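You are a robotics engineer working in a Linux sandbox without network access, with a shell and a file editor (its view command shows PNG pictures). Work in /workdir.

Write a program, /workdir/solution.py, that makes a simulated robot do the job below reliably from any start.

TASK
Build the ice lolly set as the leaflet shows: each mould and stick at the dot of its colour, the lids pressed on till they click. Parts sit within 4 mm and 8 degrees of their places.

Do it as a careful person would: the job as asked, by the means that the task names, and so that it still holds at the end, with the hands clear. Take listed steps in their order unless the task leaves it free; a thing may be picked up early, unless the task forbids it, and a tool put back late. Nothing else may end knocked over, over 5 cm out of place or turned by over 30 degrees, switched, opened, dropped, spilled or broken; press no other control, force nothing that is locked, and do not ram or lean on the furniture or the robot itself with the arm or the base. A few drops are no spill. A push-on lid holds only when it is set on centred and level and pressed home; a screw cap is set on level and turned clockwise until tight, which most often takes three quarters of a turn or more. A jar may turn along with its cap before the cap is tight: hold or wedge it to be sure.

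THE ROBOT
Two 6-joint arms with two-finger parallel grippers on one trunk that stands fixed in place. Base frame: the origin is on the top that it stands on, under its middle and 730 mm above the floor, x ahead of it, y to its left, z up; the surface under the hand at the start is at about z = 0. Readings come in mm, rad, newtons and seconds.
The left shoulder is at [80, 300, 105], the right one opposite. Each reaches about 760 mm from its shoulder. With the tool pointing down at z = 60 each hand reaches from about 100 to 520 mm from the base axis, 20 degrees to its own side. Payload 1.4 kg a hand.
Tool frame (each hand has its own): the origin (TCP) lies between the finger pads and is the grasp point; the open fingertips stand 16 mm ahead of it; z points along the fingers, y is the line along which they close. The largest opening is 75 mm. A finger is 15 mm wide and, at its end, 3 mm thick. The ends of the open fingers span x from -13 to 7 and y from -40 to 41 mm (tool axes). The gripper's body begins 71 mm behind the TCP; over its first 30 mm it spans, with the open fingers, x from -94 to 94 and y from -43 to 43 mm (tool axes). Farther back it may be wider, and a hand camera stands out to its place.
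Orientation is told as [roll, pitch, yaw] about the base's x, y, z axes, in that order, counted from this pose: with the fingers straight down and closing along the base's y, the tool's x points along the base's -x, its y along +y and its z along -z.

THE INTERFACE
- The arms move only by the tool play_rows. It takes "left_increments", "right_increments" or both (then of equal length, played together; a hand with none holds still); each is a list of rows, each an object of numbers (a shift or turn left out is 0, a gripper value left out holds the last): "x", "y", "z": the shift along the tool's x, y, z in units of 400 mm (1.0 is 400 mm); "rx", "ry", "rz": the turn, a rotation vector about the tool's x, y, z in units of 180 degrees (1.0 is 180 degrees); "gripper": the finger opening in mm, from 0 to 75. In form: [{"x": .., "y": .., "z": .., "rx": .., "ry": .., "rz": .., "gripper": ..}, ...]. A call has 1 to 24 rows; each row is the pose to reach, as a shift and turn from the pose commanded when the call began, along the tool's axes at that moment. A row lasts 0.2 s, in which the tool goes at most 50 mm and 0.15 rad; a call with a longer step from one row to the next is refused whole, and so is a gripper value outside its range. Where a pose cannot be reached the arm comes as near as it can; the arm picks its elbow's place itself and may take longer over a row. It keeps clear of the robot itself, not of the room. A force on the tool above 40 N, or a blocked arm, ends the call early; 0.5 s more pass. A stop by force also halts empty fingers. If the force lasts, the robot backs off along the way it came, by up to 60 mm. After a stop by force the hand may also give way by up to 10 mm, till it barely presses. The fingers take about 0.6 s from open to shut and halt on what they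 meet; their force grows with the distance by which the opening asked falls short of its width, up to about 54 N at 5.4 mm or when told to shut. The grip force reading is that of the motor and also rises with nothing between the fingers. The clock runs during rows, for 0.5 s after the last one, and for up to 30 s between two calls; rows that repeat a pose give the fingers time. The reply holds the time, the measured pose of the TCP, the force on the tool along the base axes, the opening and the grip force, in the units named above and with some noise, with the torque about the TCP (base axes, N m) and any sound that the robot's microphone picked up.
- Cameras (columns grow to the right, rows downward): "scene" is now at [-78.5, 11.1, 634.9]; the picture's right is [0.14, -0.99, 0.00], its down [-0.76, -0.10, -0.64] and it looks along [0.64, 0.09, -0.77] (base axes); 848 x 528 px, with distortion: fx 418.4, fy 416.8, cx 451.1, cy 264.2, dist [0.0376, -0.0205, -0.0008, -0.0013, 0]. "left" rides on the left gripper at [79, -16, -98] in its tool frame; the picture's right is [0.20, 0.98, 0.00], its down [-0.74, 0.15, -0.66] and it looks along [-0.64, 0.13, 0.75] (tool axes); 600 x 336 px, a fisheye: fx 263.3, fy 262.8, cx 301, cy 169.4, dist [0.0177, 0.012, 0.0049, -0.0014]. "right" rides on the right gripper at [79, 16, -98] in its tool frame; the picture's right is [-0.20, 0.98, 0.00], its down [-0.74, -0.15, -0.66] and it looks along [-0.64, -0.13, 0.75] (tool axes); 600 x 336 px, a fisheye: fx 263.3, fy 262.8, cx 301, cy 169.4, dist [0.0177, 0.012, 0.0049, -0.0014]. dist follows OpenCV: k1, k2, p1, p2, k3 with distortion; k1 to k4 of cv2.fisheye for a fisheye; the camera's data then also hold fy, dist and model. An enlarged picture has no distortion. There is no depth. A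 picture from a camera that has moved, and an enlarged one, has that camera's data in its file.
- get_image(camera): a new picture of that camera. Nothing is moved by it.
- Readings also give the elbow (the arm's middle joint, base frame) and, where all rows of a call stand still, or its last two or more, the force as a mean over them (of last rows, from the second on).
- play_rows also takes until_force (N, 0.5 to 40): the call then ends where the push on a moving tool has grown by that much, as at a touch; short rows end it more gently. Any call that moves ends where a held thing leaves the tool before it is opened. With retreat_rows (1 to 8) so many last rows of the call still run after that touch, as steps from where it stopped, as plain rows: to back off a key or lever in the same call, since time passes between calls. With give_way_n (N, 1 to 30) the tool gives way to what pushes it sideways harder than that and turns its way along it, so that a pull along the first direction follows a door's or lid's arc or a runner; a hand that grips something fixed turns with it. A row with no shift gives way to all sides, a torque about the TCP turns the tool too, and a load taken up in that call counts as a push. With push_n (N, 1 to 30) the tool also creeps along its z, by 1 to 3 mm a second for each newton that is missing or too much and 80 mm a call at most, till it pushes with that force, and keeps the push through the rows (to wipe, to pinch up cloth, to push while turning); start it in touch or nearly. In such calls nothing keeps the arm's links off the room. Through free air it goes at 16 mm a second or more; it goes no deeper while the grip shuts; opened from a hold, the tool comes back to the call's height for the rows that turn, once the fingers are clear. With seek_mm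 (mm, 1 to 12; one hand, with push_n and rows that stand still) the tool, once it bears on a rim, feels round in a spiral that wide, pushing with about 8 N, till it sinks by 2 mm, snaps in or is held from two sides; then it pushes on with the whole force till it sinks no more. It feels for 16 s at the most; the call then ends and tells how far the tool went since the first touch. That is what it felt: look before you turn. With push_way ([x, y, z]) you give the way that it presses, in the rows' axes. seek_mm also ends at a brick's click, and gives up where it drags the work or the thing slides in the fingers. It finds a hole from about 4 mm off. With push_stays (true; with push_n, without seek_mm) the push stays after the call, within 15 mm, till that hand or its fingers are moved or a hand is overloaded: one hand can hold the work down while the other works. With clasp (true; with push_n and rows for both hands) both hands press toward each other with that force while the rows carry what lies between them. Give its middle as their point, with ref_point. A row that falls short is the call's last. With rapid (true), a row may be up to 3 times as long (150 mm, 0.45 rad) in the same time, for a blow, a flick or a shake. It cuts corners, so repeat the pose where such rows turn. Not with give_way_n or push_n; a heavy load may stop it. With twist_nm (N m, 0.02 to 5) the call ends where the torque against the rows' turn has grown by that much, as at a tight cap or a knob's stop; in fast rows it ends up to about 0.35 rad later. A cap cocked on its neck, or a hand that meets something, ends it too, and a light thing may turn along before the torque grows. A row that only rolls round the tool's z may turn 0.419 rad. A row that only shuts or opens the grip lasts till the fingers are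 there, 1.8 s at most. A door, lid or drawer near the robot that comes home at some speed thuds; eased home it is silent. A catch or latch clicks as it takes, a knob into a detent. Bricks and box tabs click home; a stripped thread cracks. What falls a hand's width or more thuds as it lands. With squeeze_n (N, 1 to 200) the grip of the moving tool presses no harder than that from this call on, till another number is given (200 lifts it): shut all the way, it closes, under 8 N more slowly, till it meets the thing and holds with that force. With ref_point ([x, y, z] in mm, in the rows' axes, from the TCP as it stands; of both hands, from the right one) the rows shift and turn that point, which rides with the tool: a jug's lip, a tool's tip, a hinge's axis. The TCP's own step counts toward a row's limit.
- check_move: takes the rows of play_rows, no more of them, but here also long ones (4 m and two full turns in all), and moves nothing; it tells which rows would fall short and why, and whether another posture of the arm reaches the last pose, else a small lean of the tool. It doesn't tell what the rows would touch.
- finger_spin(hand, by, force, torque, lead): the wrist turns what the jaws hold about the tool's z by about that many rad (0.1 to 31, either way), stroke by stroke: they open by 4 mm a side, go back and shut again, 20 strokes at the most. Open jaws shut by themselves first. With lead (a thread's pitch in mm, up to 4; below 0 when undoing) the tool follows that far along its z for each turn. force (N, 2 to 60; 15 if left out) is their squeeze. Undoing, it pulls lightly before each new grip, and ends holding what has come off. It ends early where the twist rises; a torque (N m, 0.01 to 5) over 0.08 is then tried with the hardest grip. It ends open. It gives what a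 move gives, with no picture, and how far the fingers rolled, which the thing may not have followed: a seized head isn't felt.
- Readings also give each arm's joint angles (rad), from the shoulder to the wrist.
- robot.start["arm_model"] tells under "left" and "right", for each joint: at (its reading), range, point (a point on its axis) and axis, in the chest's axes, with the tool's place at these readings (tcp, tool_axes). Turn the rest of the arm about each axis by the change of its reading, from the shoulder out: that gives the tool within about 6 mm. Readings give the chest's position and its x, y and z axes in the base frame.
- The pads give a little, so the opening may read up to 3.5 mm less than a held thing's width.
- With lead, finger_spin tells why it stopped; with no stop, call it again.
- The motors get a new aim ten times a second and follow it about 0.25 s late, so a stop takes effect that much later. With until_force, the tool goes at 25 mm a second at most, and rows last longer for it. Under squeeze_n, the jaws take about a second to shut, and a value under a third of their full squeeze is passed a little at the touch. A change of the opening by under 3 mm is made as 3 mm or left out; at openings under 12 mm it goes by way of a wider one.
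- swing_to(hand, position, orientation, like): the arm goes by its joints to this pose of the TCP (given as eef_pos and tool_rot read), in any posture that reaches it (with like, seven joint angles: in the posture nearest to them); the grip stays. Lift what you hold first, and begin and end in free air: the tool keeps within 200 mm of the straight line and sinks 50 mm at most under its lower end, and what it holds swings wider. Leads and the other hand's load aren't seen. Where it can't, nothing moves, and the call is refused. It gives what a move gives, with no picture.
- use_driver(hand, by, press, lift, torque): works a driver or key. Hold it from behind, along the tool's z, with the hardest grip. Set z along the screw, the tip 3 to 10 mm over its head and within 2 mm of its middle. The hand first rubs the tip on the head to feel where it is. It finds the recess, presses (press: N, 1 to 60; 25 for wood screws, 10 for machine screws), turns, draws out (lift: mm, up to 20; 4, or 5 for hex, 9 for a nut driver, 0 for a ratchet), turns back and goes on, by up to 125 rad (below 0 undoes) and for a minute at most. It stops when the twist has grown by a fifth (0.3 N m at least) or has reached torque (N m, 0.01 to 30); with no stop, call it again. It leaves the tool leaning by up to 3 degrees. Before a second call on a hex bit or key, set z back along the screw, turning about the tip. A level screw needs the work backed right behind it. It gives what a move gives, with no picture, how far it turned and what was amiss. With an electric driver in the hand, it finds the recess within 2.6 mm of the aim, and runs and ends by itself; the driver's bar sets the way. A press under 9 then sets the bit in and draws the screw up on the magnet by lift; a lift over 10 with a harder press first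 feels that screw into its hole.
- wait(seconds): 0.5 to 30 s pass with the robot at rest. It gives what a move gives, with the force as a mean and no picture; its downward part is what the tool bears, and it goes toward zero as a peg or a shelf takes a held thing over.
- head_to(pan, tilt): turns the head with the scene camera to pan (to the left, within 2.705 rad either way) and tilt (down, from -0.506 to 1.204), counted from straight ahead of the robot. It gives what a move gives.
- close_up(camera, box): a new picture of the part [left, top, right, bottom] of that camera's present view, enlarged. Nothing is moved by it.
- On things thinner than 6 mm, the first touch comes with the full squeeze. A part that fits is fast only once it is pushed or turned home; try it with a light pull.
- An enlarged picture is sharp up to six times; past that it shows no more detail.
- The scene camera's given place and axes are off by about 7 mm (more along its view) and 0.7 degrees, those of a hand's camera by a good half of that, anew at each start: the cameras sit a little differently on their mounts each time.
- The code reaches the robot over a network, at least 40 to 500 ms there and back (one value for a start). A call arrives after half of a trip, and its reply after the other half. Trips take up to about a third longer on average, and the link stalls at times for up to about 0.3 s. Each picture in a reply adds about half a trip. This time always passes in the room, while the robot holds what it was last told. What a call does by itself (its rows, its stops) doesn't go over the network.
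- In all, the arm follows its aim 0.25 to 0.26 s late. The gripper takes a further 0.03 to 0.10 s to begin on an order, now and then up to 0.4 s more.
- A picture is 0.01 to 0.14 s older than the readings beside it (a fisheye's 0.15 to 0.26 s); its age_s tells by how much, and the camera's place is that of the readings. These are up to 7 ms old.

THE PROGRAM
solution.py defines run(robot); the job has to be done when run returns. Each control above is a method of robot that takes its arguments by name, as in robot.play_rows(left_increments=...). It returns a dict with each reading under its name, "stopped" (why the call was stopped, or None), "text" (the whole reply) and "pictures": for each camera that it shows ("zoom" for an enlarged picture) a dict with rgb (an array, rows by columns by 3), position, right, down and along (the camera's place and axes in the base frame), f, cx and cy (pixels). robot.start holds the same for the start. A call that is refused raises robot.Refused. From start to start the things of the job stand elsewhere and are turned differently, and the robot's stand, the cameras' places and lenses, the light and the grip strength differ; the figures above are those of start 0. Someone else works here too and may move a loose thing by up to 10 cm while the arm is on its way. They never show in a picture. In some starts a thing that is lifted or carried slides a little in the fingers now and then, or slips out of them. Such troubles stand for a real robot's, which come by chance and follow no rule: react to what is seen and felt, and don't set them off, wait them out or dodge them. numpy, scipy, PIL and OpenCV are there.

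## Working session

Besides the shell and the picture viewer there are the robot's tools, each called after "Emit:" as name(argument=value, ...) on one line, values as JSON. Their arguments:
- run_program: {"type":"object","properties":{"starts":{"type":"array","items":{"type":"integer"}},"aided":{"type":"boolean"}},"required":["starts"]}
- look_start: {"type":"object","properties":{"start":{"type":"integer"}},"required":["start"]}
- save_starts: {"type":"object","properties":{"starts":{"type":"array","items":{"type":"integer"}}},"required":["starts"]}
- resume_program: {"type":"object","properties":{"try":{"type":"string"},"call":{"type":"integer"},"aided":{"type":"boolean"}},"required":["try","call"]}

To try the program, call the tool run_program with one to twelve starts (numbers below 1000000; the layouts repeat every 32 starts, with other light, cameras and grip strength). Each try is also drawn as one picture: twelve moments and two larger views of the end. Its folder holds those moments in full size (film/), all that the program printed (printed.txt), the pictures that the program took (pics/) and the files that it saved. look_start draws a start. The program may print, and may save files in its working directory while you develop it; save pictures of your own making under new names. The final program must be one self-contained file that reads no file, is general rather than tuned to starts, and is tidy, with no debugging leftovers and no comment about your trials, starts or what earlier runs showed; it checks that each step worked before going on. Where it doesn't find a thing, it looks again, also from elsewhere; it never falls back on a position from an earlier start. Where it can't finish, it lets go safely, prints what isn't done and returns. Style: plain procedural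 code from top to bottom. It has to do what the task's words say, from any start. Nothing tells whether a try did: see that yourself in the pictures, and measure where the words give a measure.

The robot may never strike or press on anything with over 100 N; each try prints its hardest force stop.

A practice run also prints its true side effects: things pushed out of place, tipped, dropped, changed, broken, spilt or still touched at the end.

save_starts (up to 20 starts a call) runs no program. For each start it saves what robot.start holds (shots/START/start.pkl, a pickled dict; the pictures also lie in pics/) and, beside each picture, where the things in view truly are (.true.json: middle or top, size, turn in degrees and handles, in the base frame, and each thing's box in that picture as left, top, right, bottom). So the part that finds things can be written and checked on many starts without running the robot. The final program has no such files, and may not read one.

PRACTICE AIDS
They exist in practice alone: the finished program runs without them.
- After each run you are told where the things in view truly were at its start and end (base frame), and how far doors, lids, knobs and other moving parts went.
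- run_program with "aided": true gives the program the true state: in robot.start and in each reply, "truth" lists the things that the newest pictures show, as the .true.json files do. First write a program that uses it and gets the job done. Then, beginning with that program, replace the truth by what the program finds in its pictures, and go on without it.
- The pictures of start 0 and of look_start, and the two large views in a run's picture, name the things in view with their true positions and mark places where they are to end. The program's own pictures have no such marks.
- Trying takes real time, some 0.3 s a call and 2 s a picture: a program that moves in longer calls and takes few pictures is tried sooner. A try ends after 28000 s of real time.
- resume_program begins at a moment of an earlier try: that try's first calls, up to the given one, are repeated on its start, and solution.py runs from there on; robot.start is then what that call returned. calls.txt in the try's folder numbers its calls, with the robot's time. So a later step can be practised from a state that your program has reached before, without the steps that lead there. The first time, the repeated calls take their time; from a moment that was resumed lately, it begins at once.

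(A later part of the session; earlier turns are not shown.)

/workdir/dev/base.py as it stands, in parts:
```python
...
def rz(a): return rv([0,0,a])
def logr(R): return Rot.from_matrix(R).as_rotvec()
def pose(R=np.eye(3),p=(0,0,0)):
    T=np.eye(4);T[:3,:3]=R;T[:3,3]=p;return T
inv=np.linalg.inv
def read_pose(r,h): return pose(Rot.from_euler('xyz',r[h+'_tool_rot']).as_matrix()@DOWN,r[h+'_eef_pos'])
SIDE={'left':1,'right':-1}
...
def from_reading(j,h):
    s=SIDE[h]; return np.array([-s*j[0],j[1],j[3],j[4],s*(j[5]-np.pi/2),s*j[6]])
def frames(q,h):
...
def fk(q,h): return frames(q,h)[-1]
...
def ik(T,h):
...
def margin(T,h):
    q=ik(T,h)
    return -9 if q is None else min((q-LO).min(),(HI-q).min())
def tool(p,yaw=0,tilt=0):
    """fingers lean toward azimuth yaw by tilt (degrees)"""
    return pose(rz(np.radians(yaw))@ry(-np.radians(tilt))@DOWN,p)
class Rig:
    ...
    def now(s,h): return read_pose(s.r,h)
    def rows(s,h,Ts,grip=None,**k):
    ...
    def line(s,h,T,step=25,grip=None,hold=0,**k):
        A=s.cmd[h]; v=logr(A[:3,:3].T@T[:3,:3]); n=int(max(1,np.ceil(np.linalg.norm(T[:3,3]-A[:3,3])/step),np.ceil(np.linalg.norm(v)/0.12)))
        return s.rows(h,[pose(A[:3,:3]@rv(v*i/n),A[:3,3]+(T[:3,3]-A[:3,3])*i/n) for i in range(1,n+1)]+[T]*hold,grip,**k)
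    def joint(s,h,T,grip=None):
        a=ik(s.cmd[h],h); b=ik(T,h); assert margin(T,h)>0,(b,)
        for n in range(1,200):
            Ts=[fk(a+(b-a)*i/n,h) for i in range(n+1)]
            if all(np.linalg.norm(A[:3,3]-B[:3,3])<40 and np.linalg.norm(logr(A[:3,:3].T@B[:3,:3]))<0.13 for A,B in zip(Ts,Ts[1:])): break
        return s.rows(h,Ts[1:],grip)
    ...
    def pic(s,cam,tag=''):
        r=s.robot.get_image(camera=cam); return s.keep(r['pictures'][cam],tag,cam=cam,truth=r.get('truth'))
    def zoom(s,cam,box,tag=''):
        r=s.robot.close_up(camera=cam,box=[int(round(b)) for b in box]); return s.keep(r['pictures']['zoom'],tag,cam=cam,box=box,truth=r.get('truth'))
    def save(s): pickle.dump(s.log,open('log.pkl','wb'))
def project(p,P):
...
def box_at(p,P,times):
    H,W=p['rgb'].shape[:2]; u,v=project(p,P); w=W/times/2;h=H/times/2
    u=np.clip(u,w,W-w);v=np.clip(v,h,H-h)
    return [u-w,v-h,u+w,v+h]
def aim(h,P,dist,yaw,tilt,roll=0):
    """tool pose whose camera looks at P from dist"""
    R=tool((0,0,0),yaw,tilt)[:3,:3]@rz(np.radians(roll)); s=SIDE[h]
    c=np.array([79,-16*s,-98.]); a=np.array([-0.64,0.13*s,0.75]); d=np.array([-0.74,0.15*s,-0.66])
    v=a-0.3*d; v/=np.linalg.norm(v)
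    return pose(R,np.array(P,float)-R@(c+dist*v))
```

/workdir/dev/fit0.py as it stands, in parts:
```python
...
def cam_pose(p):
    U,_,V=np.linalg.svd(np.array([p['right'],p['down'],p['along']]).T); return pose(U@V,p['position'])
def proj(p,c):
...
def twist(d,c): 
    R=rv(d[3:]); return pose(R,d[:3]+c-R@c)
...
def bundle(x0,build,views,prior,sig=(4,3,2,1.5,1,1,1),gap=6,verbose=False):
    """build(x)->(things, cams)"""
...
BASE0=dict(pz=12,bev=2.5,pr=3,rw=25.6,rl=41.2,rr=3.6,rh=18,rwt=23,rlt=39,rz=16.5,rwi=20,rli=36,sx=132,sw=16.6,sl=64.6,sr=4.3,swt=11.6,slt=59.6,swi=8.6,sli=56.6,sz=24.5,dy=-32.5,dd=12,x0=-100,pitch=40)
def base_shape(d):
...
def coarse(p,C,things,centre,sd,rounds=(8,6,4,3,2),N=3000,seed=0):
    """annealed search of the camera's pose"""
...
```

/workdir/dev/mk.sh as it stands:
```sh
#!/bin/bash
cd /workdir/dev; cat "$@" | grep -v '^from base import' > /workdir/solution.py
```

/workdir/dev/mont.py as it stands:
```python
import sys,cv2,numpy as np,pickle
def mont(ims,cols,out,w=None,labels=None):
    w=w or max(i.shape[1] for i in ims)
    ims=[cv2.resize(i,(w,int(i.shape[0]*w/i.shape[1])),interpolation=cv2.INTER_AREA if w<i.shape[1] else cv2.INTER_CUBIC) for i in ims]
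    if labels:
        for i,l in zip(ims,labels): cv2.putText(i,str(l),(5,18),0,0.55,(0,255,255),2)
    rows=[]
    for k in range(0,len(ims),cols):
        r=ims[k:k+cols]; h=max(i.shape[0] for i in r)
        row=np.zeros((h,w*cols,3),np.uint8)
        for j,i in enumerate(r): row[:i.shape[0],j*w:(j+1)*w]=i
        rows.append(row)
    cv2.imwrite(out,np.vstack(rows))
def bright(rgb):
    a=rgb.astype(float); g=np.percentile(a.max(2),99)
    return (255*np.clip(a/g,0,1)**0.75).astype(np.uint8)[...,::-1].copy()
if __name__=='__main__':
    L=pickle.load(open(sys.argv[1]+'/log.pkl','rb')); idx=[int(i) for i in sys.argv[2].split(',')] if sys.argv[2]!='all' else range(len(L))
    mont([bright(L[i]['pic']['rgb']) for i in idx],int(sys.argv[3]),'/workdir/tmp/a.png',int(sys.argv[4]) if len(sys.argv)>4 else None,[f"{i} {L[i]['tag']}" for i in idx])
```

Emit:
run_program(starts=[8])

```text
start 8: the program ran to its end; ended at 84 s after 78 calls; force stops 0; side effects: none; picture: runs/009_start8/film.png
truly, at the start (base frame, mm): lolly stand base middle [330.0, 50.0, 13.0], turned -90.0 degrees; end frame middle [359.0, -290.0, 43.0], turned -5.0 degrees; end frame middle [424.0, -296.0, 43.0], turned -5.0 degrees; mould deck middle [337.0, -192.0, 24.0], turned -5.0 degrees; lolly mould middle [342.0, 437.0, 47.0], turned 0.0 degrees; lolly stick middle [395.0, 364.0, 58.0], turned 0.0 degrees; lolly mould middle [499.0, 405.0, 38.0], turned 138.0 degrees; lolly stick middle [289.0, 363.0, 58.0], turned 0.0 degrees; lolly mould middle [286.0, 509.0, 11.0], turned 84.0 degrees; lolly stick middle [451.0, 364.0, 58.0], turned 0.0 degrees; lolly mould middle [430.0, 508.0, 11.0], turned -87.0 degrees; lolly stick middle [343.0, 363.0, 58.0], turned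 0.0 degrees; lolly mould middle [188.0, 473.0, 38.0], turned -23.0 degrees; lolly stick middle [235.0, 363.0, 58.0], turned 0.0 degrees; lolly filler middle [276.0, -359.0, 13.0], turned -161.0 degrees; drip lid middle [253.0, 274.0, 17.0], turned -4.0 degrees
truly, at the end (base frame, mm): lolly stand base middle [330.0, 50.0, 13.0], turned -90.0 degrees; end frame middle [359.0, -290.0, 43.0], turned -5.0 degrees; end frame middle [424.0, -296.0, 43.0], turned -5.0 degrees; mould deck middle [337.0, -192.0, 24.0], turned -5.0 degrees; lolly mould middle [342.0, 437.0, 47.0], turned 0.0 degrees; lolly stick middle [395.0, 364.0, 58.0], turned 0.0 degrees; lolly mould middle [499.0, 405.0, 38.0], turned 138.0 degrees; lolly stick middle [289.0, 363.0, 58.0], turned 0.0 degrees; lolly mould middle [286.0, 509.0, 11.0], turned 84.0 degrees; lolly stick middle [451.0, 364.0, 58.0], turned 0.0 degrees; lolly mould middle [430.0, 508.0, 11.0], turned -87.0 degrees; lolly stick middle [343.0, 363.0, 58.0], turned 0.0 degrees; lolly stick middle [235.0, 363.0, 58.0], turned 0.0 degrees; lolly filler middle [276.0, -359.0, 13.0], turned -161.0 degrees; drip lid middle [253.0, 274.0, 17.0], turned -4.0 degrees; drip lid middle [378.0, 293.0, 17.0], turned -163.0 degrees
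skip lid 150 -20 -20 [-0.23  0.27  1.63  1.59  0.04 -0.12]
skip lying 150 60 -10 [ 0.8   0.49  1.23  1.59 -0.04  0.25]
skip stick 150 90 30 [-0.19 -0.32  2.05  1.52  0.51  1.79]
```

```bash
cd /workdir; python3 dev/mont.py runs/009_start8 1,3,5,7,9,11,13,15,17,19,21,23,25,27,29,31 4 450
```

```text
(no output)
```

View /workdir/tmp/a.png

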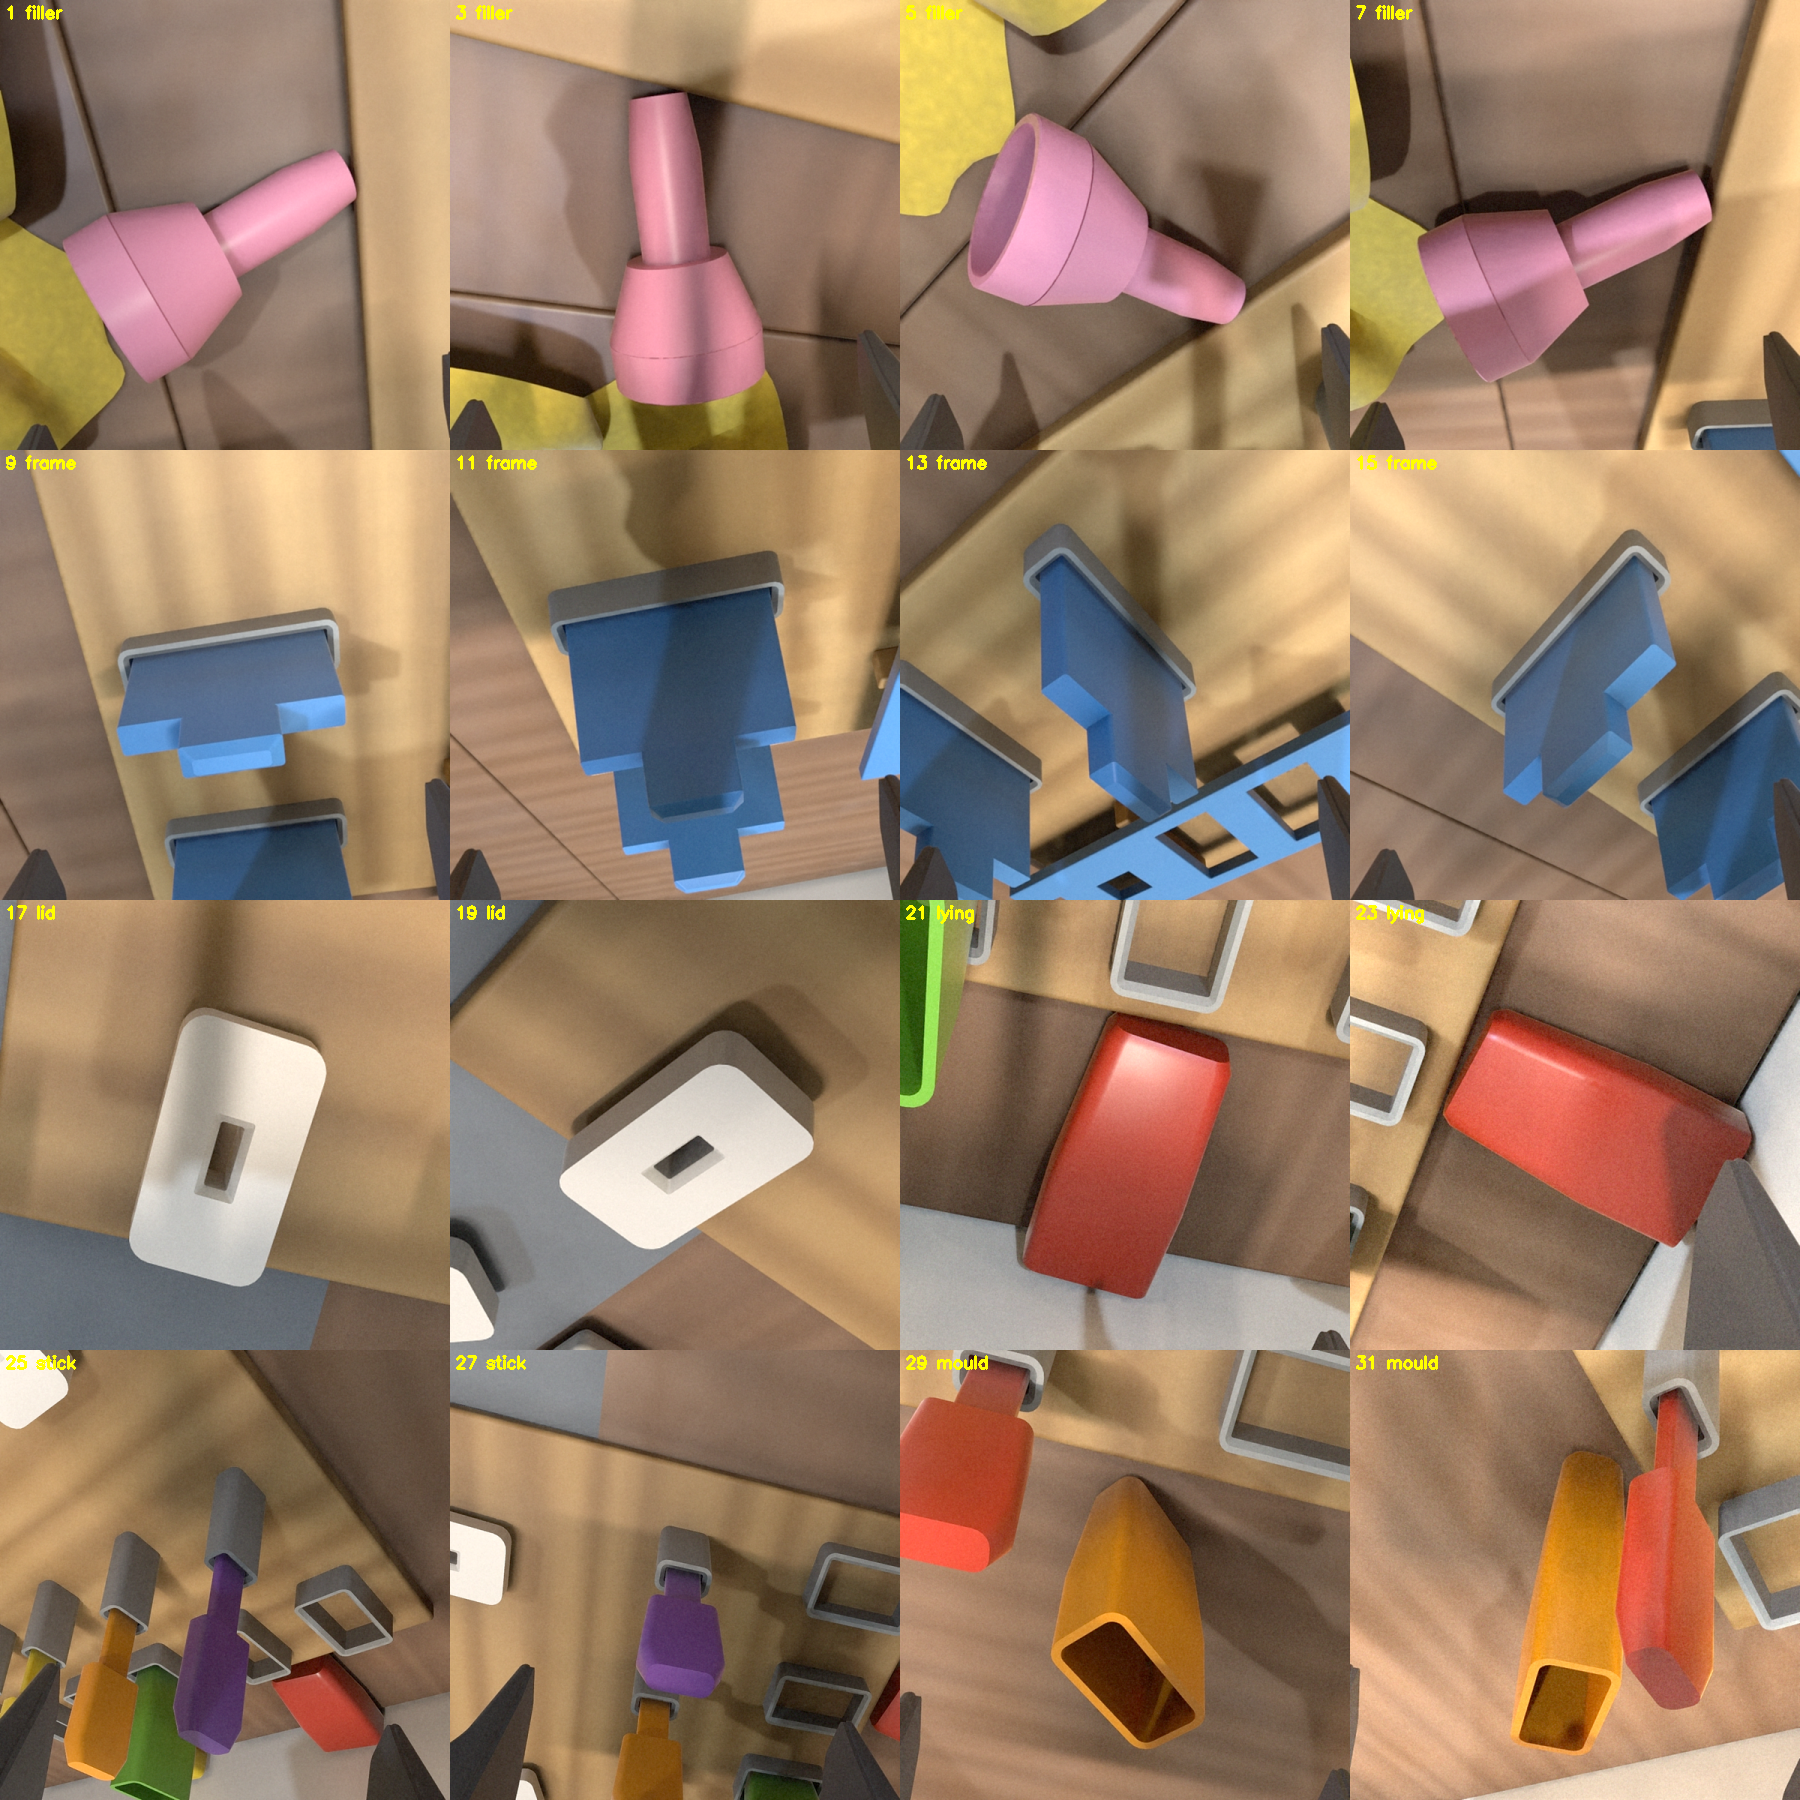

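```bash
cd /workdir/dev; sed -i 's/^BASE0=.*/BASE0=dict(pz=12,bev=2.8,pr=3,rw=25.7,rl=42.1,rr=3.6,rh=18,rwt=23.5,rlt=39.8,rz=16,rwi=19.6,rli=36,sx=132,sw=16.7,sl=64.7,sr=4.5,swt=11.5,slt=59.5,swi=8.55,sli=56.55,sz=24.5,dy=-33,dd=12,x0=-100,pitch=40)/' fit0.py
cat > e4.py <<'EOF'
def run(robot):
    g=Rig(robot)
    bt=[t for t in robot.start['truth'] if 'base' in t['name']][0]
    g.r=robot.head_to(pan=0,tilt=0.9)
    g.line('left',pose(p=(0,0,20))@g.cmd['left']); g.line('right',pose(p=(0,0,20))@g.cmd['right'])
    g.joint('left',tool((300,350,260),10,30))
    g.joint('right',tool((300,-350,260),-10,30))
    sc=g.pic('scene'); g.log[-1]['base']=bt
    rng=np.random.default_rng(1)
    B=np.array(bt['centre'])
    g.zoom('scene',box_at(sc,B,4),'base')
    for h in ('right','left'):
        n=0
        while n<24:
            s=SIDE[h]
            T=aim(h,B+[0,rng.uniform(-60,60),0],rng.uniform(150,330),-s*rng.uniform(-30,130),rng.uniform(-10,45),rng.uniform(-25,25))
            if margin(T,h)<0.05 or T[2,3]<(70 if abs(T[1,3])<120 else 130) or T[0,3]>440 or abs(T[1,3])>330 or (T@[79,0,-105,1])[2]<140: continue
            q0=from_reading(g.r[h+'_joint angles'],h)
            g.joint(h,T); g.line(h,T,hold=1); p=g.pic(h,'kin'); 
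            P=app(pose(rz(np.radians(bt['yaw'])),B),np.array([[-150,-45,0],[150,-45,0],[150,45,0],[-150,45,0]])); uv=project(p,P)
            lo=np.maximum(uv.min(0)-15,0);hi=np.minimum(uv.max(0)+15,[600,336])
            g.zoom(h,[*lo,*hi],'kinzoom'); g.log[-1]['q0']=q0; g.log[-1]['cmd']=T
            n+=1
        g.joint(h,tool((300,s*350,260),s*10,30))
    g.save()
def app(T,P): return P@T[:3,:3].T+T[:3,3]
EOF
./mk.sh base.py e4.py
```

```text
(no output)
```

Emit:
run_program(starts=[2,12], aided=true)

```text
start 2: the program ran to its end; ended at 173 s after 201 calls; force stops 0; side effects: none; picture: runs/010_start2/film.png
truly, at the start (base frame, mm): lolly stand base middle [386.0, -3.0, 13.0], turned -89.0 degrees; end frame middle [410.0, -310.0, 43.0], turned 0.0 degrees; end frame middle [475.0, -311.0, 43.0], turned 0.0 degrees; mould deck middle [380.0, -214.0, 24.0], turned 0.0 degrees; lolly mould middle [390.0, 368.0, 47.0], turned 0.0 degrees; lolly stick middle [443.0, 294.0, 58.0], turned 0.0 degrees; lolly mould middle [535.0, 438.0, 38.0], turned 162.0 degrees; lolly stick middle [337.0, 294.0, 58.0], turned 0.0 degrees; lolly mould middle [366.0, 466.0, 38.0], turned -159.0 degrees; lolly stick middle [499.0, 294.0, 58.0], turned 0.0 degrees; lolly mould middle [441.0, 437.0, 38.0], turned -73.0 degrees; lolly stick middle [391.0, 294.0, 58.0], turned 0.0 degrees; lolly mould middle [228.0, 401.0, 38.0], turned 149.0 degrees; lolly stick middle [283.0, 294.0, 58.0], turned 0.0 degrees; lolly filler middle [192.0, -365.0, 32.0], turned -11.0 degrees; drip lid middle [336.0, 216.0, 17.0], turned 0.0 degrees
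truly, at the end (base frame, mm): lolly stand base middle [386.0, -3.0, 13.0], turned -89.0 degrees; end frame middle [410.0, -310.0, 43.0], turned 0.0 degrees; end frame middle [475.0, -311.0, 43.0], turned 0.0 degrees; mould deck middle [380.0, -214.0, 24.0], turned 0.0 degrees; lolly mould middle [390.0, 368.0, 47.0], turned 0.0 degrees; lolly stick middle [443.0, 294.0, 58.0], turned 0.0 degrees; lolly mould middle [535.0, 438.0, 38.0], turned 162.0 degrees; lolly stick middle [337.0, 294.0, 58.0], turned 0.0 degrees; lolly mould middle [366.0, 466.0, 38.0], turned -159.0 degrees; lolly stick middle [499.0, 294.0, 58.0], turned 0.0 degrees; lolly mould middle [441.0, 437.0, 38.0], turned -73.0 degrees; lolly stick middle [391.0, 294.0, 58.0], turned 0.0 degrees; lolly mould middle [228.0, 401.0, 38.0], turned 149.0 degrees; lolly stick middle [283.0, 294.0, 58.0], turned 0.0 degrees; lolly filler middle [192.0, -365.0, 32.0], turned -11.0 degrees; drip lid middle [336.0, 216.0, 17.0], turned 0.0 degrees

start 12: the program ran to its end; ended at 234 s after 201 calls; force stops 0; side effects: none; picture: runs/010_start12/film.png
truly, at the start (base frame, mm): lolly stand base middle [372.0, 12.0, 13.0], turned -89.0 degrees; end frame middle [411.0, -334.0, 43.0], turned -4.0 degrees; end frame middle [476.0, -338.0, 43.0], turned -4.0 degrees; mould deck middle [387.0, -236.0, 24.0], turned -4.0 degrees; lolly mould middle [390.0, 368.0, 47.0], turned 0.0 degrees; lolly stick middle [443.0, 294.0, 58.0], turned 0.0 degrees; lolly mould middle [539.0, 345.0, 38.0], turned -160.0 degrees; lolly stick middle [337.0, 294.0, 58.0], turned 0.0 degrees; lolly mould middle [336.0, 368.0, 47.0], turned 0.0 degrees; lolly stick middle [499.0, 294.0, 58.0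], turned 0.0 degrees; lolly mould middle [444.0, 368.0, 47.0], turned 0.0 degrees; lolly stick middle [391.0, 294.0, 58.0], turned 0.0 degrees; lolly mould middle [223.0, 352.0, 38.0], turned -120.0 degrees; lolly stick middle [283.0, 294.0, 58.0], turned 0.0 degrees; lolly filler middle [335.0, -367.0, 41.0], turned 38.0 degrees; drip lid middle [336.0, 216.0, 17.0], turned 0.0 degrees
truly, at the end (base frame, mm): lolly stand base middle [372.0, 12.0, 13.0], turned -89.0 degrees; end frame middle [411.0, -334.0, 43.0], turned -4.0 degrees; end frame middle [476.0, -338.0, 43.0], turned -4.0 degrees; mould deck middle [387.0, -236.0, 24.0], turned -4.0 degrees; lolly mould middle [390.0, 368.0, 47.0], turned 0.0 degrees; lolly stick middle [443.0, 294.0, 58.0], turned 0.0 degrees; lolly mould middle [539.0, 345.0, 38.0], turned -160.0 degrees; lolly stick middle [337.0, 294.0, 58.0], turned 0.0 degrees; lolly mould middle [336.0, 368.0, 47.0], turned 0.0 degrees; lolly stick middle [499.0, 294.0, 58.0], turned 0.0 degrees; lolly mould middle [444.0, 368.0, 47.0], turned 0.0 degrees; lolly stick middle [391.0, 294.0, 58.0], turned 0.0 degrees; lolly mould middle [223.0, 352.0, 38.0], turned -120.0 degrees; lolly stick middle [283.0, 294.0, 58.0], turned 0.0 degrees; lolly filler middle [335.0, -367.0, 41.0], turned 38.0 degrees; drip lid middle [336.0, 216.0, 17.0], turned 0.0 degrees
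```

```bash
cd /workdir/dev; cat > t5.py <<'EOF'
from fit0 import *
import sys
for run in sys.argv[1:]:
    L=pickle.load(open(f'/workdir/runs/{run}/log.pkl','rb')); bt=L[0]['base']
    B=pose(rz(np.radians(bt['yaw'])),(*bt['centre'][:2],0)); sh=base_shape(BASE0); out=[]
    for i,e in enumerate(L):
        if e['tag'] not in('kin',): continue
        p=e['pic']; C0=cam_pose(p); h=e['cam']; z=L[i+1]['pic']
        c=np.array(e['r'][h+'_eef_pos']); sd=np.array([6,6,6,.05,.05,.05]); best=None
        for seed in range(3):
            C=coarse(p,C0,[(sh,B)],c,sd,seed=seed,N=1500)
            x,info=bundle(np.zeros(6),lambda x:([(sh,B)],[twist(x,c)@C]),[p],sd*2,sig=(2,1.5,1),gap=4)
            x,info=bundle(x,lambda x:([(sh,B)],[twist(x,c)@C]),[z],sd*2,sig=(3,2,1.5,1,1,.7),gap=5)
            if best is None or info['inl']>best[1]['inl']: best=(twist(x,c)@C,info)
            if info['inl']>0.75: break
        out.append(dict(h=h,C=best[0],C0=C0,inl=best[1]['inl'],r=e['r'],q0=L[i+1]['q0'],cmd=L[i+1]['cmd']))
    print(run,np.array([o['inl'] for o in out]))
    pickle.dump((out,B),open(f'kin_{run}.pkl','wb'))
EOF
export OMP_NUM_THREADS=1 OPENBLAS_NUM_THREADS=1; python3 t5.py 010_start2 & python3 t5.py 010_start12; wait
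cat > t6.py <<'EOF'
from fit0 import *
from scipy.optimize import least_squares
import sys
MASS=[(1,1.2,(0,0,132)),(2,1.0,(130,0,55)),(3,0.45,(20,0,-60)),(4,0.4,(0,0,-20)),(5,0.6,(0,0,-80))]
AX=[(0,0,1),(0,1,0),(0,1,0),(0,1,0),(1,0,0),(0,0,1)]
def grav(q,h):
    F=frames(q,h); t=np.zeros(6)
    for j in range(6):
        for k,m,c in MASS:
            if k>=j: t[j]+=np.cross(app(F[k],np.array(c,float))-F[j][:3,3],[0,0,-9.81e-3*m])@(F[j][:3,:3]@AX[j])
    return t
for run in sys.argv[1:]:
  out,B=pickle.load(open(f'kin_{run}.pkl','rb'))
  for h in SIDE:
    O=[o for o in out if o['h']==h and o['inl']>0.6]
    for o in O:
        o['T']=read_pose(o['r'],h); o['q']=ik(o['T'],h); o['g']=grav(o['q'],h); o['M']=inv(o['T'])@o['C0']; o['dir']=np.sign(o['q']-o['q0'])
    M=O[0]['M']; c=B[:3,3]
    def res(x,use):
        R=[]
        for o in O:
            dq=x[:6]+use[0]*x[18:24]*o['g']+use[1]*x[24:30]*o['dir']+use[2]*x[30:36]*(o['q']-[0,.4,1.3,1.2,0,0])
            C=twist(x[12:18],c)@fk(o['q']+dq,h)@M@twist(x[6:12],np.zeros(3)); D=o['C']@inv(C); t=o['T'][:3,3]
            R.append(np.r_[app(D,t)-t,np.degrees(logr(D[:3,:3]))*3])
        return np.array(R)
    pr=np.r_[[.04]*6,[3]*3,[.006]*3,[.7,.7,.3],[.001,.001,.006],[.02]*6,[.01]*6,[.02]*6]
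    for use in [(0,0,0),(1,0,0),(1,1,0),(1,1,1)]:
        s=least_squares(lambda x:np.r_[res(x,use).ravel()/0.4,x/pr],np.zeros(36),x_scale=pr); R=res(s.x,use); x=s.x
        print(run,h,use,'rms mm',R[:,:3].std(0),'deg',R[:,3:].std(0)/3)
        if use[1]: print('    off',np.degrees(x[:6]),'mount',x[6:9],np.degrees(x[9:12]),'\n    sag',np.degrees(x[18:24]),'lash',np.degrees(x[24:30]),'gain',np.degrees(x[30:36]))
    print('   cmd err',np.std([o['T'][:3,3]-o['cmd'][:3,3] for o in O],0),np.degrees(np.std([o['q']-ik(o['cmd'],h) for o in O],0)),np.degrees(np.mean([(o['q']-ik(o['cmd'],h))*o['dir'] for o in O],0)))
EOF
python3 t6.py 010_start2 010_start12
```

```text
010_start12 [0.81 0.78 0.76 0.82 0.86 0.79 0.88 0.8  0.76 0.74 0.88 0.7  0.85 0.81 0.79 0.86 0.79 0.75 0.8  0.82 0.72 0.73 0.7  0.81 0.74 0.75 0.75 0.75 0.73 0.77 0.82 0.79 0.85
 0.83 0.82 0.84 0.9  0.75 0.82 0.83 0.78 0.8  0.8  0.71 0.77 0.74 0.8  0.78]
010_start2 [0.83 0.78 0.8  0.84 0.86 0.76 0.87 0.81 0.75 0.89 0.77 0.87 0.83 0.75 0.84 0.8  0.74 0.82 0.82 0.71 0.74 0.68 0.75 0.91 0.6  0.66 0.61 0.71 0.65 0.67 0.74 0.65 0.7
 0.79 0.84 0.67 0.72 0.7  0.67 0.65 0.71 0.65 0.66 0.68 0.62 0.66 0.64 0.59]
010_start2 left (0, 0, 0) rms mm [0.77 0.74 0.95] deg [0.24 0.09 0.14]
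010_start2 left (1, 0, 0) rms mm [0.69 0.74 0.9 ] deg [0.22 0.09 0.15]
010_start2 left (1, 1, 0) rms mm [0.57 0.52 0.92] deg [0.21 0.09 0.1 ]
    off [ 1.14 -0.16 -0.89  1.32 -1.15  2.65] mount [-0.89  4.6   0.08] [0.22 0.11 0.04] 
    sag [-0.    0.06  0.14  0.4   0.83  0.  ] lash [-0.13 -0.05 -0.03 -0.04 -0.08 -0.03] gain [0. 0. 0. 0. 0. 0.]
010_start2 left (1, 1, 1) rms mm [0.54 0.54 0.91] deg [0.2  0.09 0.1 ]
    off [ 1.1  -0.61 -0.24  1.51 -1.15  2.67] mount [-0.86  4.3   0.13] [0.25 0.11 0.04] 
    sag [ 0.    0.12 -0.03  0.2  -0.06  0.  ] lash [-0.13 -0.05 -0.03 -0.02 -0.08 -0.01] gain [-0.06 -0.35  0.23 -0.19 -0.43 -0.05]
   cmd err [1.89 1.76 3.08] [0.27 0.82 0.71 0.46 0.56 0.48] [-0.19 -0.79 -0.52 -0.29 -0.55 -0.42]
010_start2 right (0, 0, 0) rms mm [0.56 0.63 0.59] deg [0.1  0.1  0.13]
010_start2 right (1, 0, 0) rms mm [0.51 0.62 0.39] deg [0.1  0.12 0.13]
010_start2 right (1, 1, 0) rms mm [0.29 0.27 0.38] deg [0.07 0.12 0.07]
    off [-0.1  -0.65  1.53 -1.73  1.1  -1.48] mount [ 2.28  6.41 -2.81] [-0.13  0.05  0.01] 
    sag [ 0.    0.05 -0.18  0.33  0.45 -0.  ] lash [-0.14 -0.02 -0.01 -0.03 -0.07 -0.07] gain [0. 0. 0. 0. 0. 0.]
010_start2 right (1, 1, 1) rms mm [0.29 0.24 0.38] deg [0.08 0.11 0.07]
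    off [-0.22 -2.08  2.52 -1.87  1.11 -1.45] mount [ 2.27  6.51 -2.81] [-0.12  0.04  0.  ] 
    sag [ 0.    0.2  -0.31  0.42  0.16  0.  ] lash [-0.15 -0.02 -0.   -0.01 -0.08 -0.04] gain [ 0.15 -1.13 -0.21 -0.28 -0.09 -0.03]
   cmd err [1.7  1.7  4.15] [0.31 0.71 0.63 0.46 0.59 0.51] [-0.28 -0.67 -0.44 -0.32 -0.6  -0.47]
010_start12 left (0, 0, 0) rms mm [0.61 0.67 0.53] deg [0.1  0.11 0.14]
010_start12 left (1, 0, 0) rms mm [0.56 0.66 0.42] deg [0.09 0.1  0.15]
010_start12 left (1, 1, 0) rms mm [0.29 0.22 0.35] deg [0.07 0.08 0.06]
    off [ 0.   -0.39 -0.6  -0.26  0.43  2.03] mount [-6.65 -4.65  5.22] [-0.14 -0.19  0.03] 
    sag [-0.    0.05  0.13  0.25  0.48 -0.  ] lash [-0.15 -0.05 -0.02 -0.03 -0.09 -0.04] gain [0. 0. 0. 0. 0. 0.]
010_start12 left (1, 1, 1) rms mm [0.26 0.23 0.35] deg [0.07 0.09 0.06]
    off [ 0.02 -1.37  0.08 -0.53  0.43  2.02] mount [-6.66 -4.36  5.01] [-0.13 -0.19  0.03] 
    sag [0.   0.16 0.04 0.58 0.28 0.  ] lash [-0.15 -0.05 -0.02 -0.04 -0.09 -0.04] gain [ 0.02 -0.81 -0.05  0.28 -0.05 -0.03]
   cmd err [1.84 2.   3.45] [0.27 0.83 0.6  0.64 0.56 0.39] [-0.24 -0.8  -0.54 -0.6  -0.54 -0.36]
010_start12 right (0, 0, 0) rms mm [0.7  0.68 0.89] deg [0.12 0.1  0.14]
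010_start12 right (1, 0, 0) rms mm [0.55 0.59 0.78] deg [0.13 0.09 0.14]
010_start12 right (1, 1, 0) rms mm [0.39 0.31 0.77] deg [0.09 0.1  0.11]
    off [-0.33 -0.11  0.7  -0.4   0.84  1.83] mount [-4.52 -3.61 -3.19] [-0.12 -0.18 -0.06] 
    sag [ 0.    0.04 -0.09  0.44  0.52 -0.  ] lash [-0.13 -0.01 -0.01 -0.06 -0.05 -0.05] gain [0. 0. 0. 0. 0. 0.]
010_start12 right (1, 1, 1) rms mm [0.37 0.31 0.73] deg [0.09 0.09 0.11]
    off [-0.12 -2.25  2.47 -0.63  0.79  1.85] mount [-4.52 -3.2  -3.72] [-0.09 -0.17 -0.05] 
    sag [-0.    0.31 -0.42  0.6   0.08  0.  ] lash [-0.11 -0.02 -0.02 -0.07 -0.03 -0.02] gain [-0.22 -1.82  0.3   0.26 -0.23 -0.09]
   cmd err [1.2  1.54 4.04] [0.28 0.77 0.52 0.53 0.53 0.48] [-0.25 -0.73 -0.37 -0.44 -0.49 -0.46]
```

```bash
cd /workdir/dev; cat > t7.py <<'EOF'
from fit0 import *
import mont
ims=[];lab=[]
for s in range(8,32):
    p=pickle.load(open(f'/workdir/shots/{s}/start.pkl','rb'))['pictures']['scene']
    X,Y=np.meshgrid(np.arange(700,0,-2.5),np.arange(600,-520,-2.5),indexing='ij')
    uv=proj(p,app(inv(cam_pose(p)),np.stack([X,Y,0*X+15],-1))).astype(np.float32)
    ims.append(cv2.remap(mont.bright(p['rgb']),uv[...,0],uv[...,1],cv2.INTER_LINEAR));lab.append(s)
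mont.mont(ims,4,'/workdir/tmp/a.png',None,lab)
EOF
python3 t7.py
```

```text
(no output)
```

View /workdir/tmp/a.png

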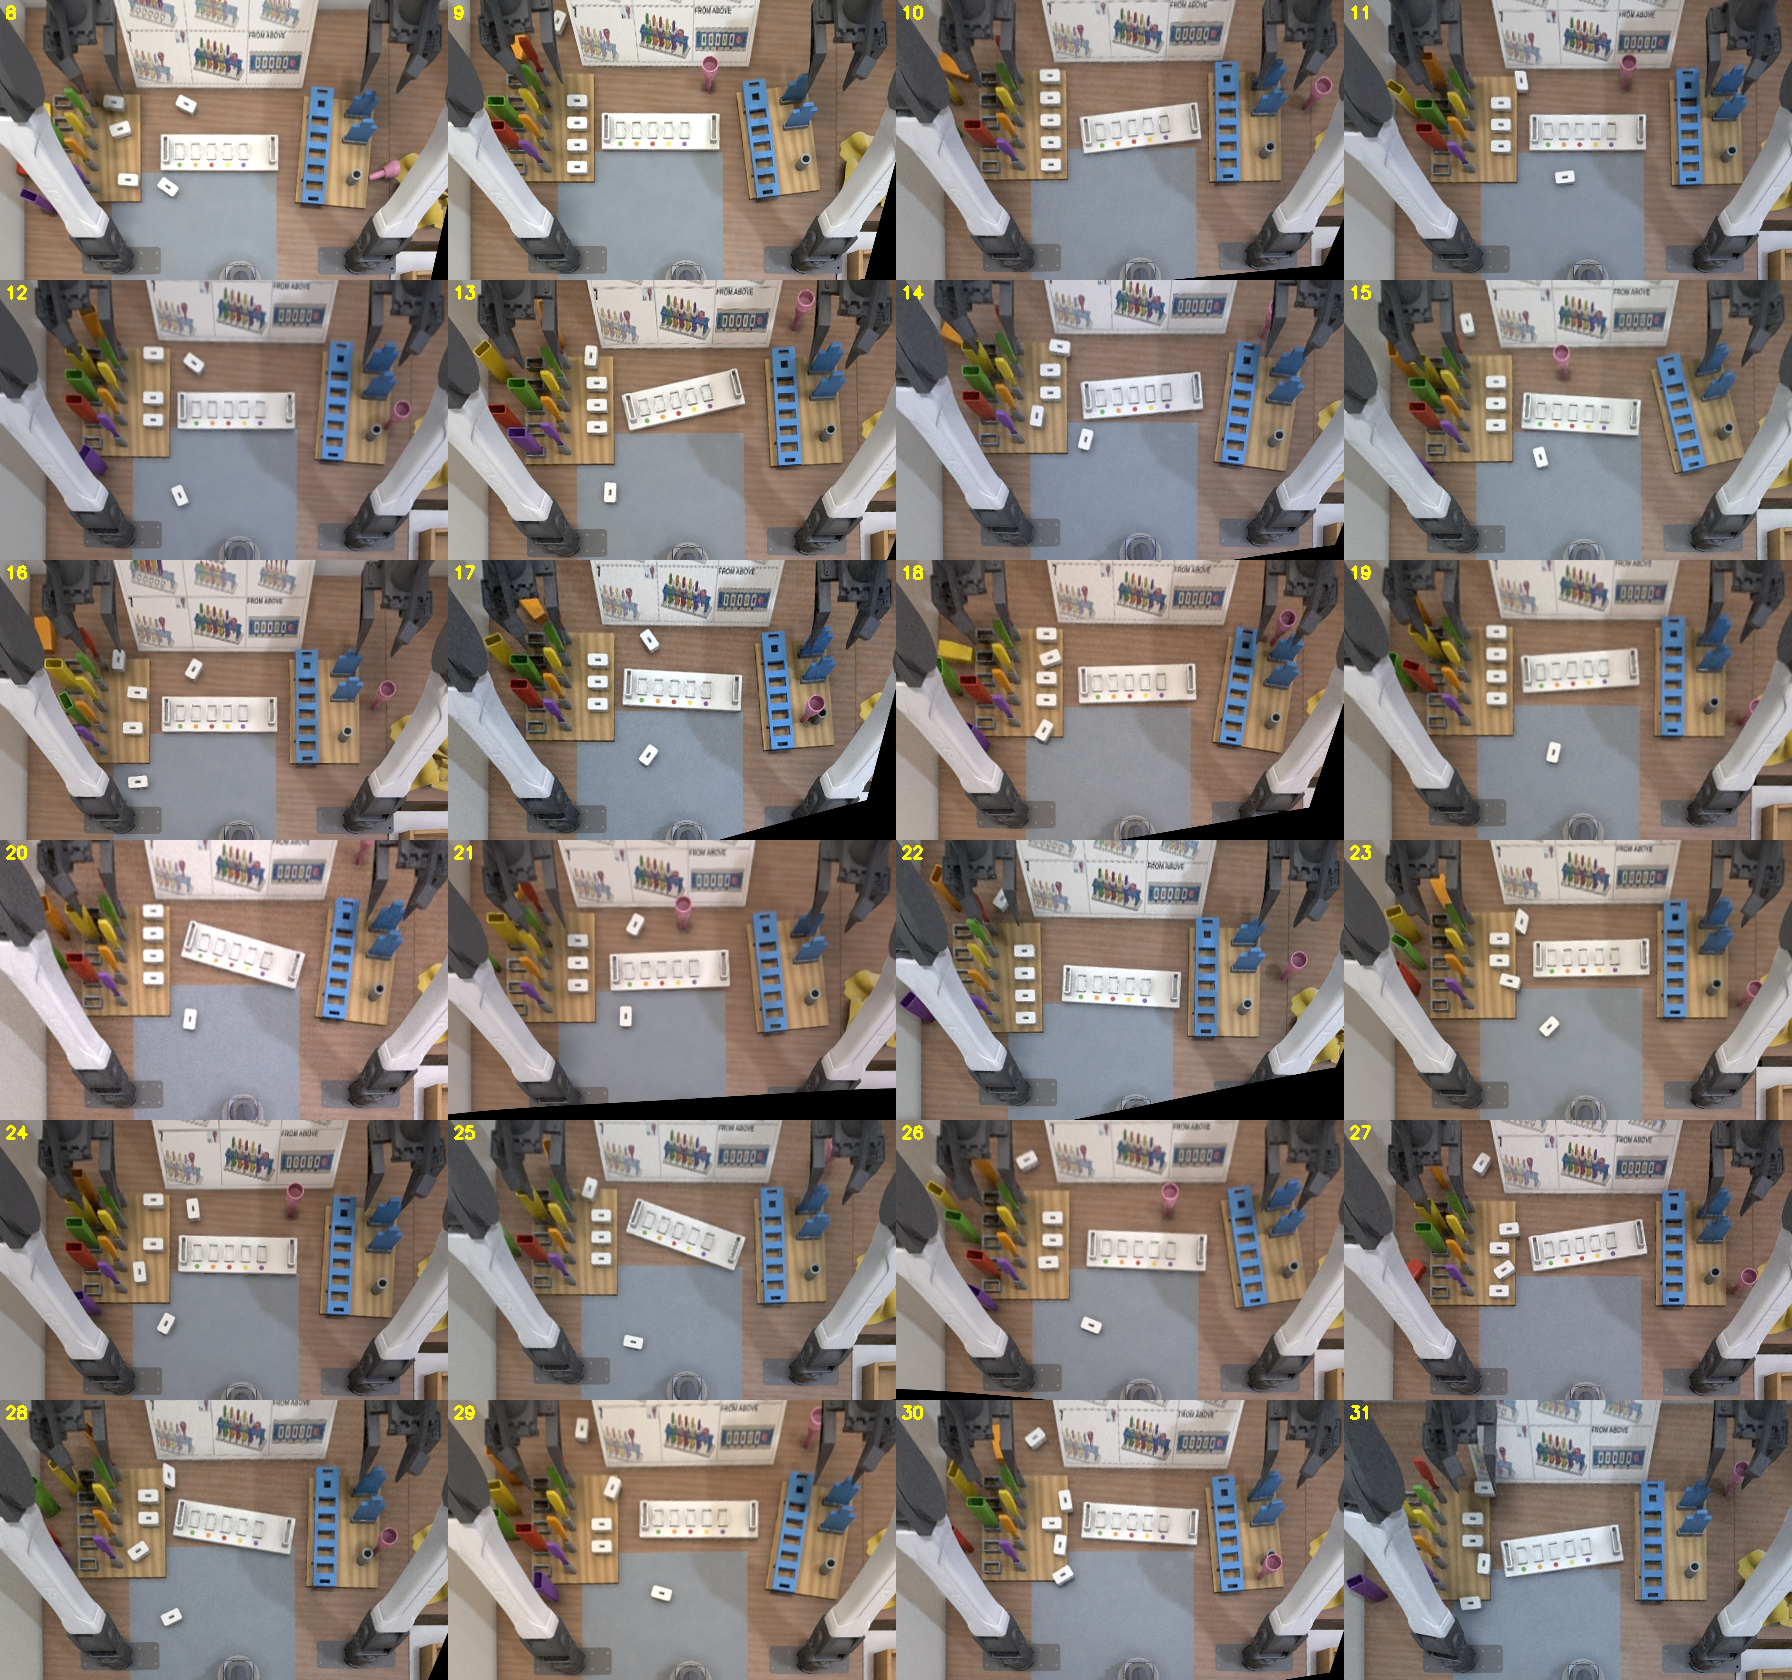

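```bash
cd /workdir/dev; cat > e5.py <<'EOF'
def run(robot):
    g=Rig(robot); h='left'
    g.line('left',pose(p=(0,0,20))@g.cmd['left'])
    g.joint('left',tool((330,250,230),-30,30))
    T=tool((370,0,160),-90,30); g.joint(h,T); q0=ik(T,h)
    def q(): return np.degrees(ik(g.now(h),h)-q0)
    print('arrive',q(),g.r['t'])
    for w in (0.5,1,3):
        g.r=robot.wait(seconds=w); print('wait',q(),g.r['left_force'])
    for d in list(np.arange(0.2,1.7,0.2))+list(np.arange(1.4,-1.7,-0.2)):
        g.rows(h,[fk(q0+np.radians(d),h)]); print('%.1f'%d,q(),g.r['left_force'])
    g.r=robot.wait(seconds=3); print('wait',q(),g.r['left_force'])
    T=tool((250,100,25),-60,30); g.joint(h,pose(p=(0,0,100))@T,grip=0); g.line(h,T)
    for z in range(0,60,4):
        C=pose(p=(0,0,-z))@T; g.rows(h,[C]*3); qq=ik(g.now(h),h); F=frames(qq,h); t=F[-1][:3,3]
        AX=[(0,0,1),(0,1,0),(0,1,0),(0,1,0),(1,0,0),(0,0,1)]
        f=np.array(g.r['left_force']);m=np.array(g.r['left_moment'])
        tau=np.array([(np.cross(t-F[j][:3,3],f)/1000+m)@(F[j][:3,:3]@AX[j]) for j in range(6)])
        print(z,t,f,m,'dq',np.degrees(qq-ik(C,h)),'tau',tau,g.r['stopped'])
        if g.r['stopped']: break
    g.line(h,pose(p=(0,0,40))@T)
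EOF
./mk.sh base.py e5.py
```

```text
(no output)
```

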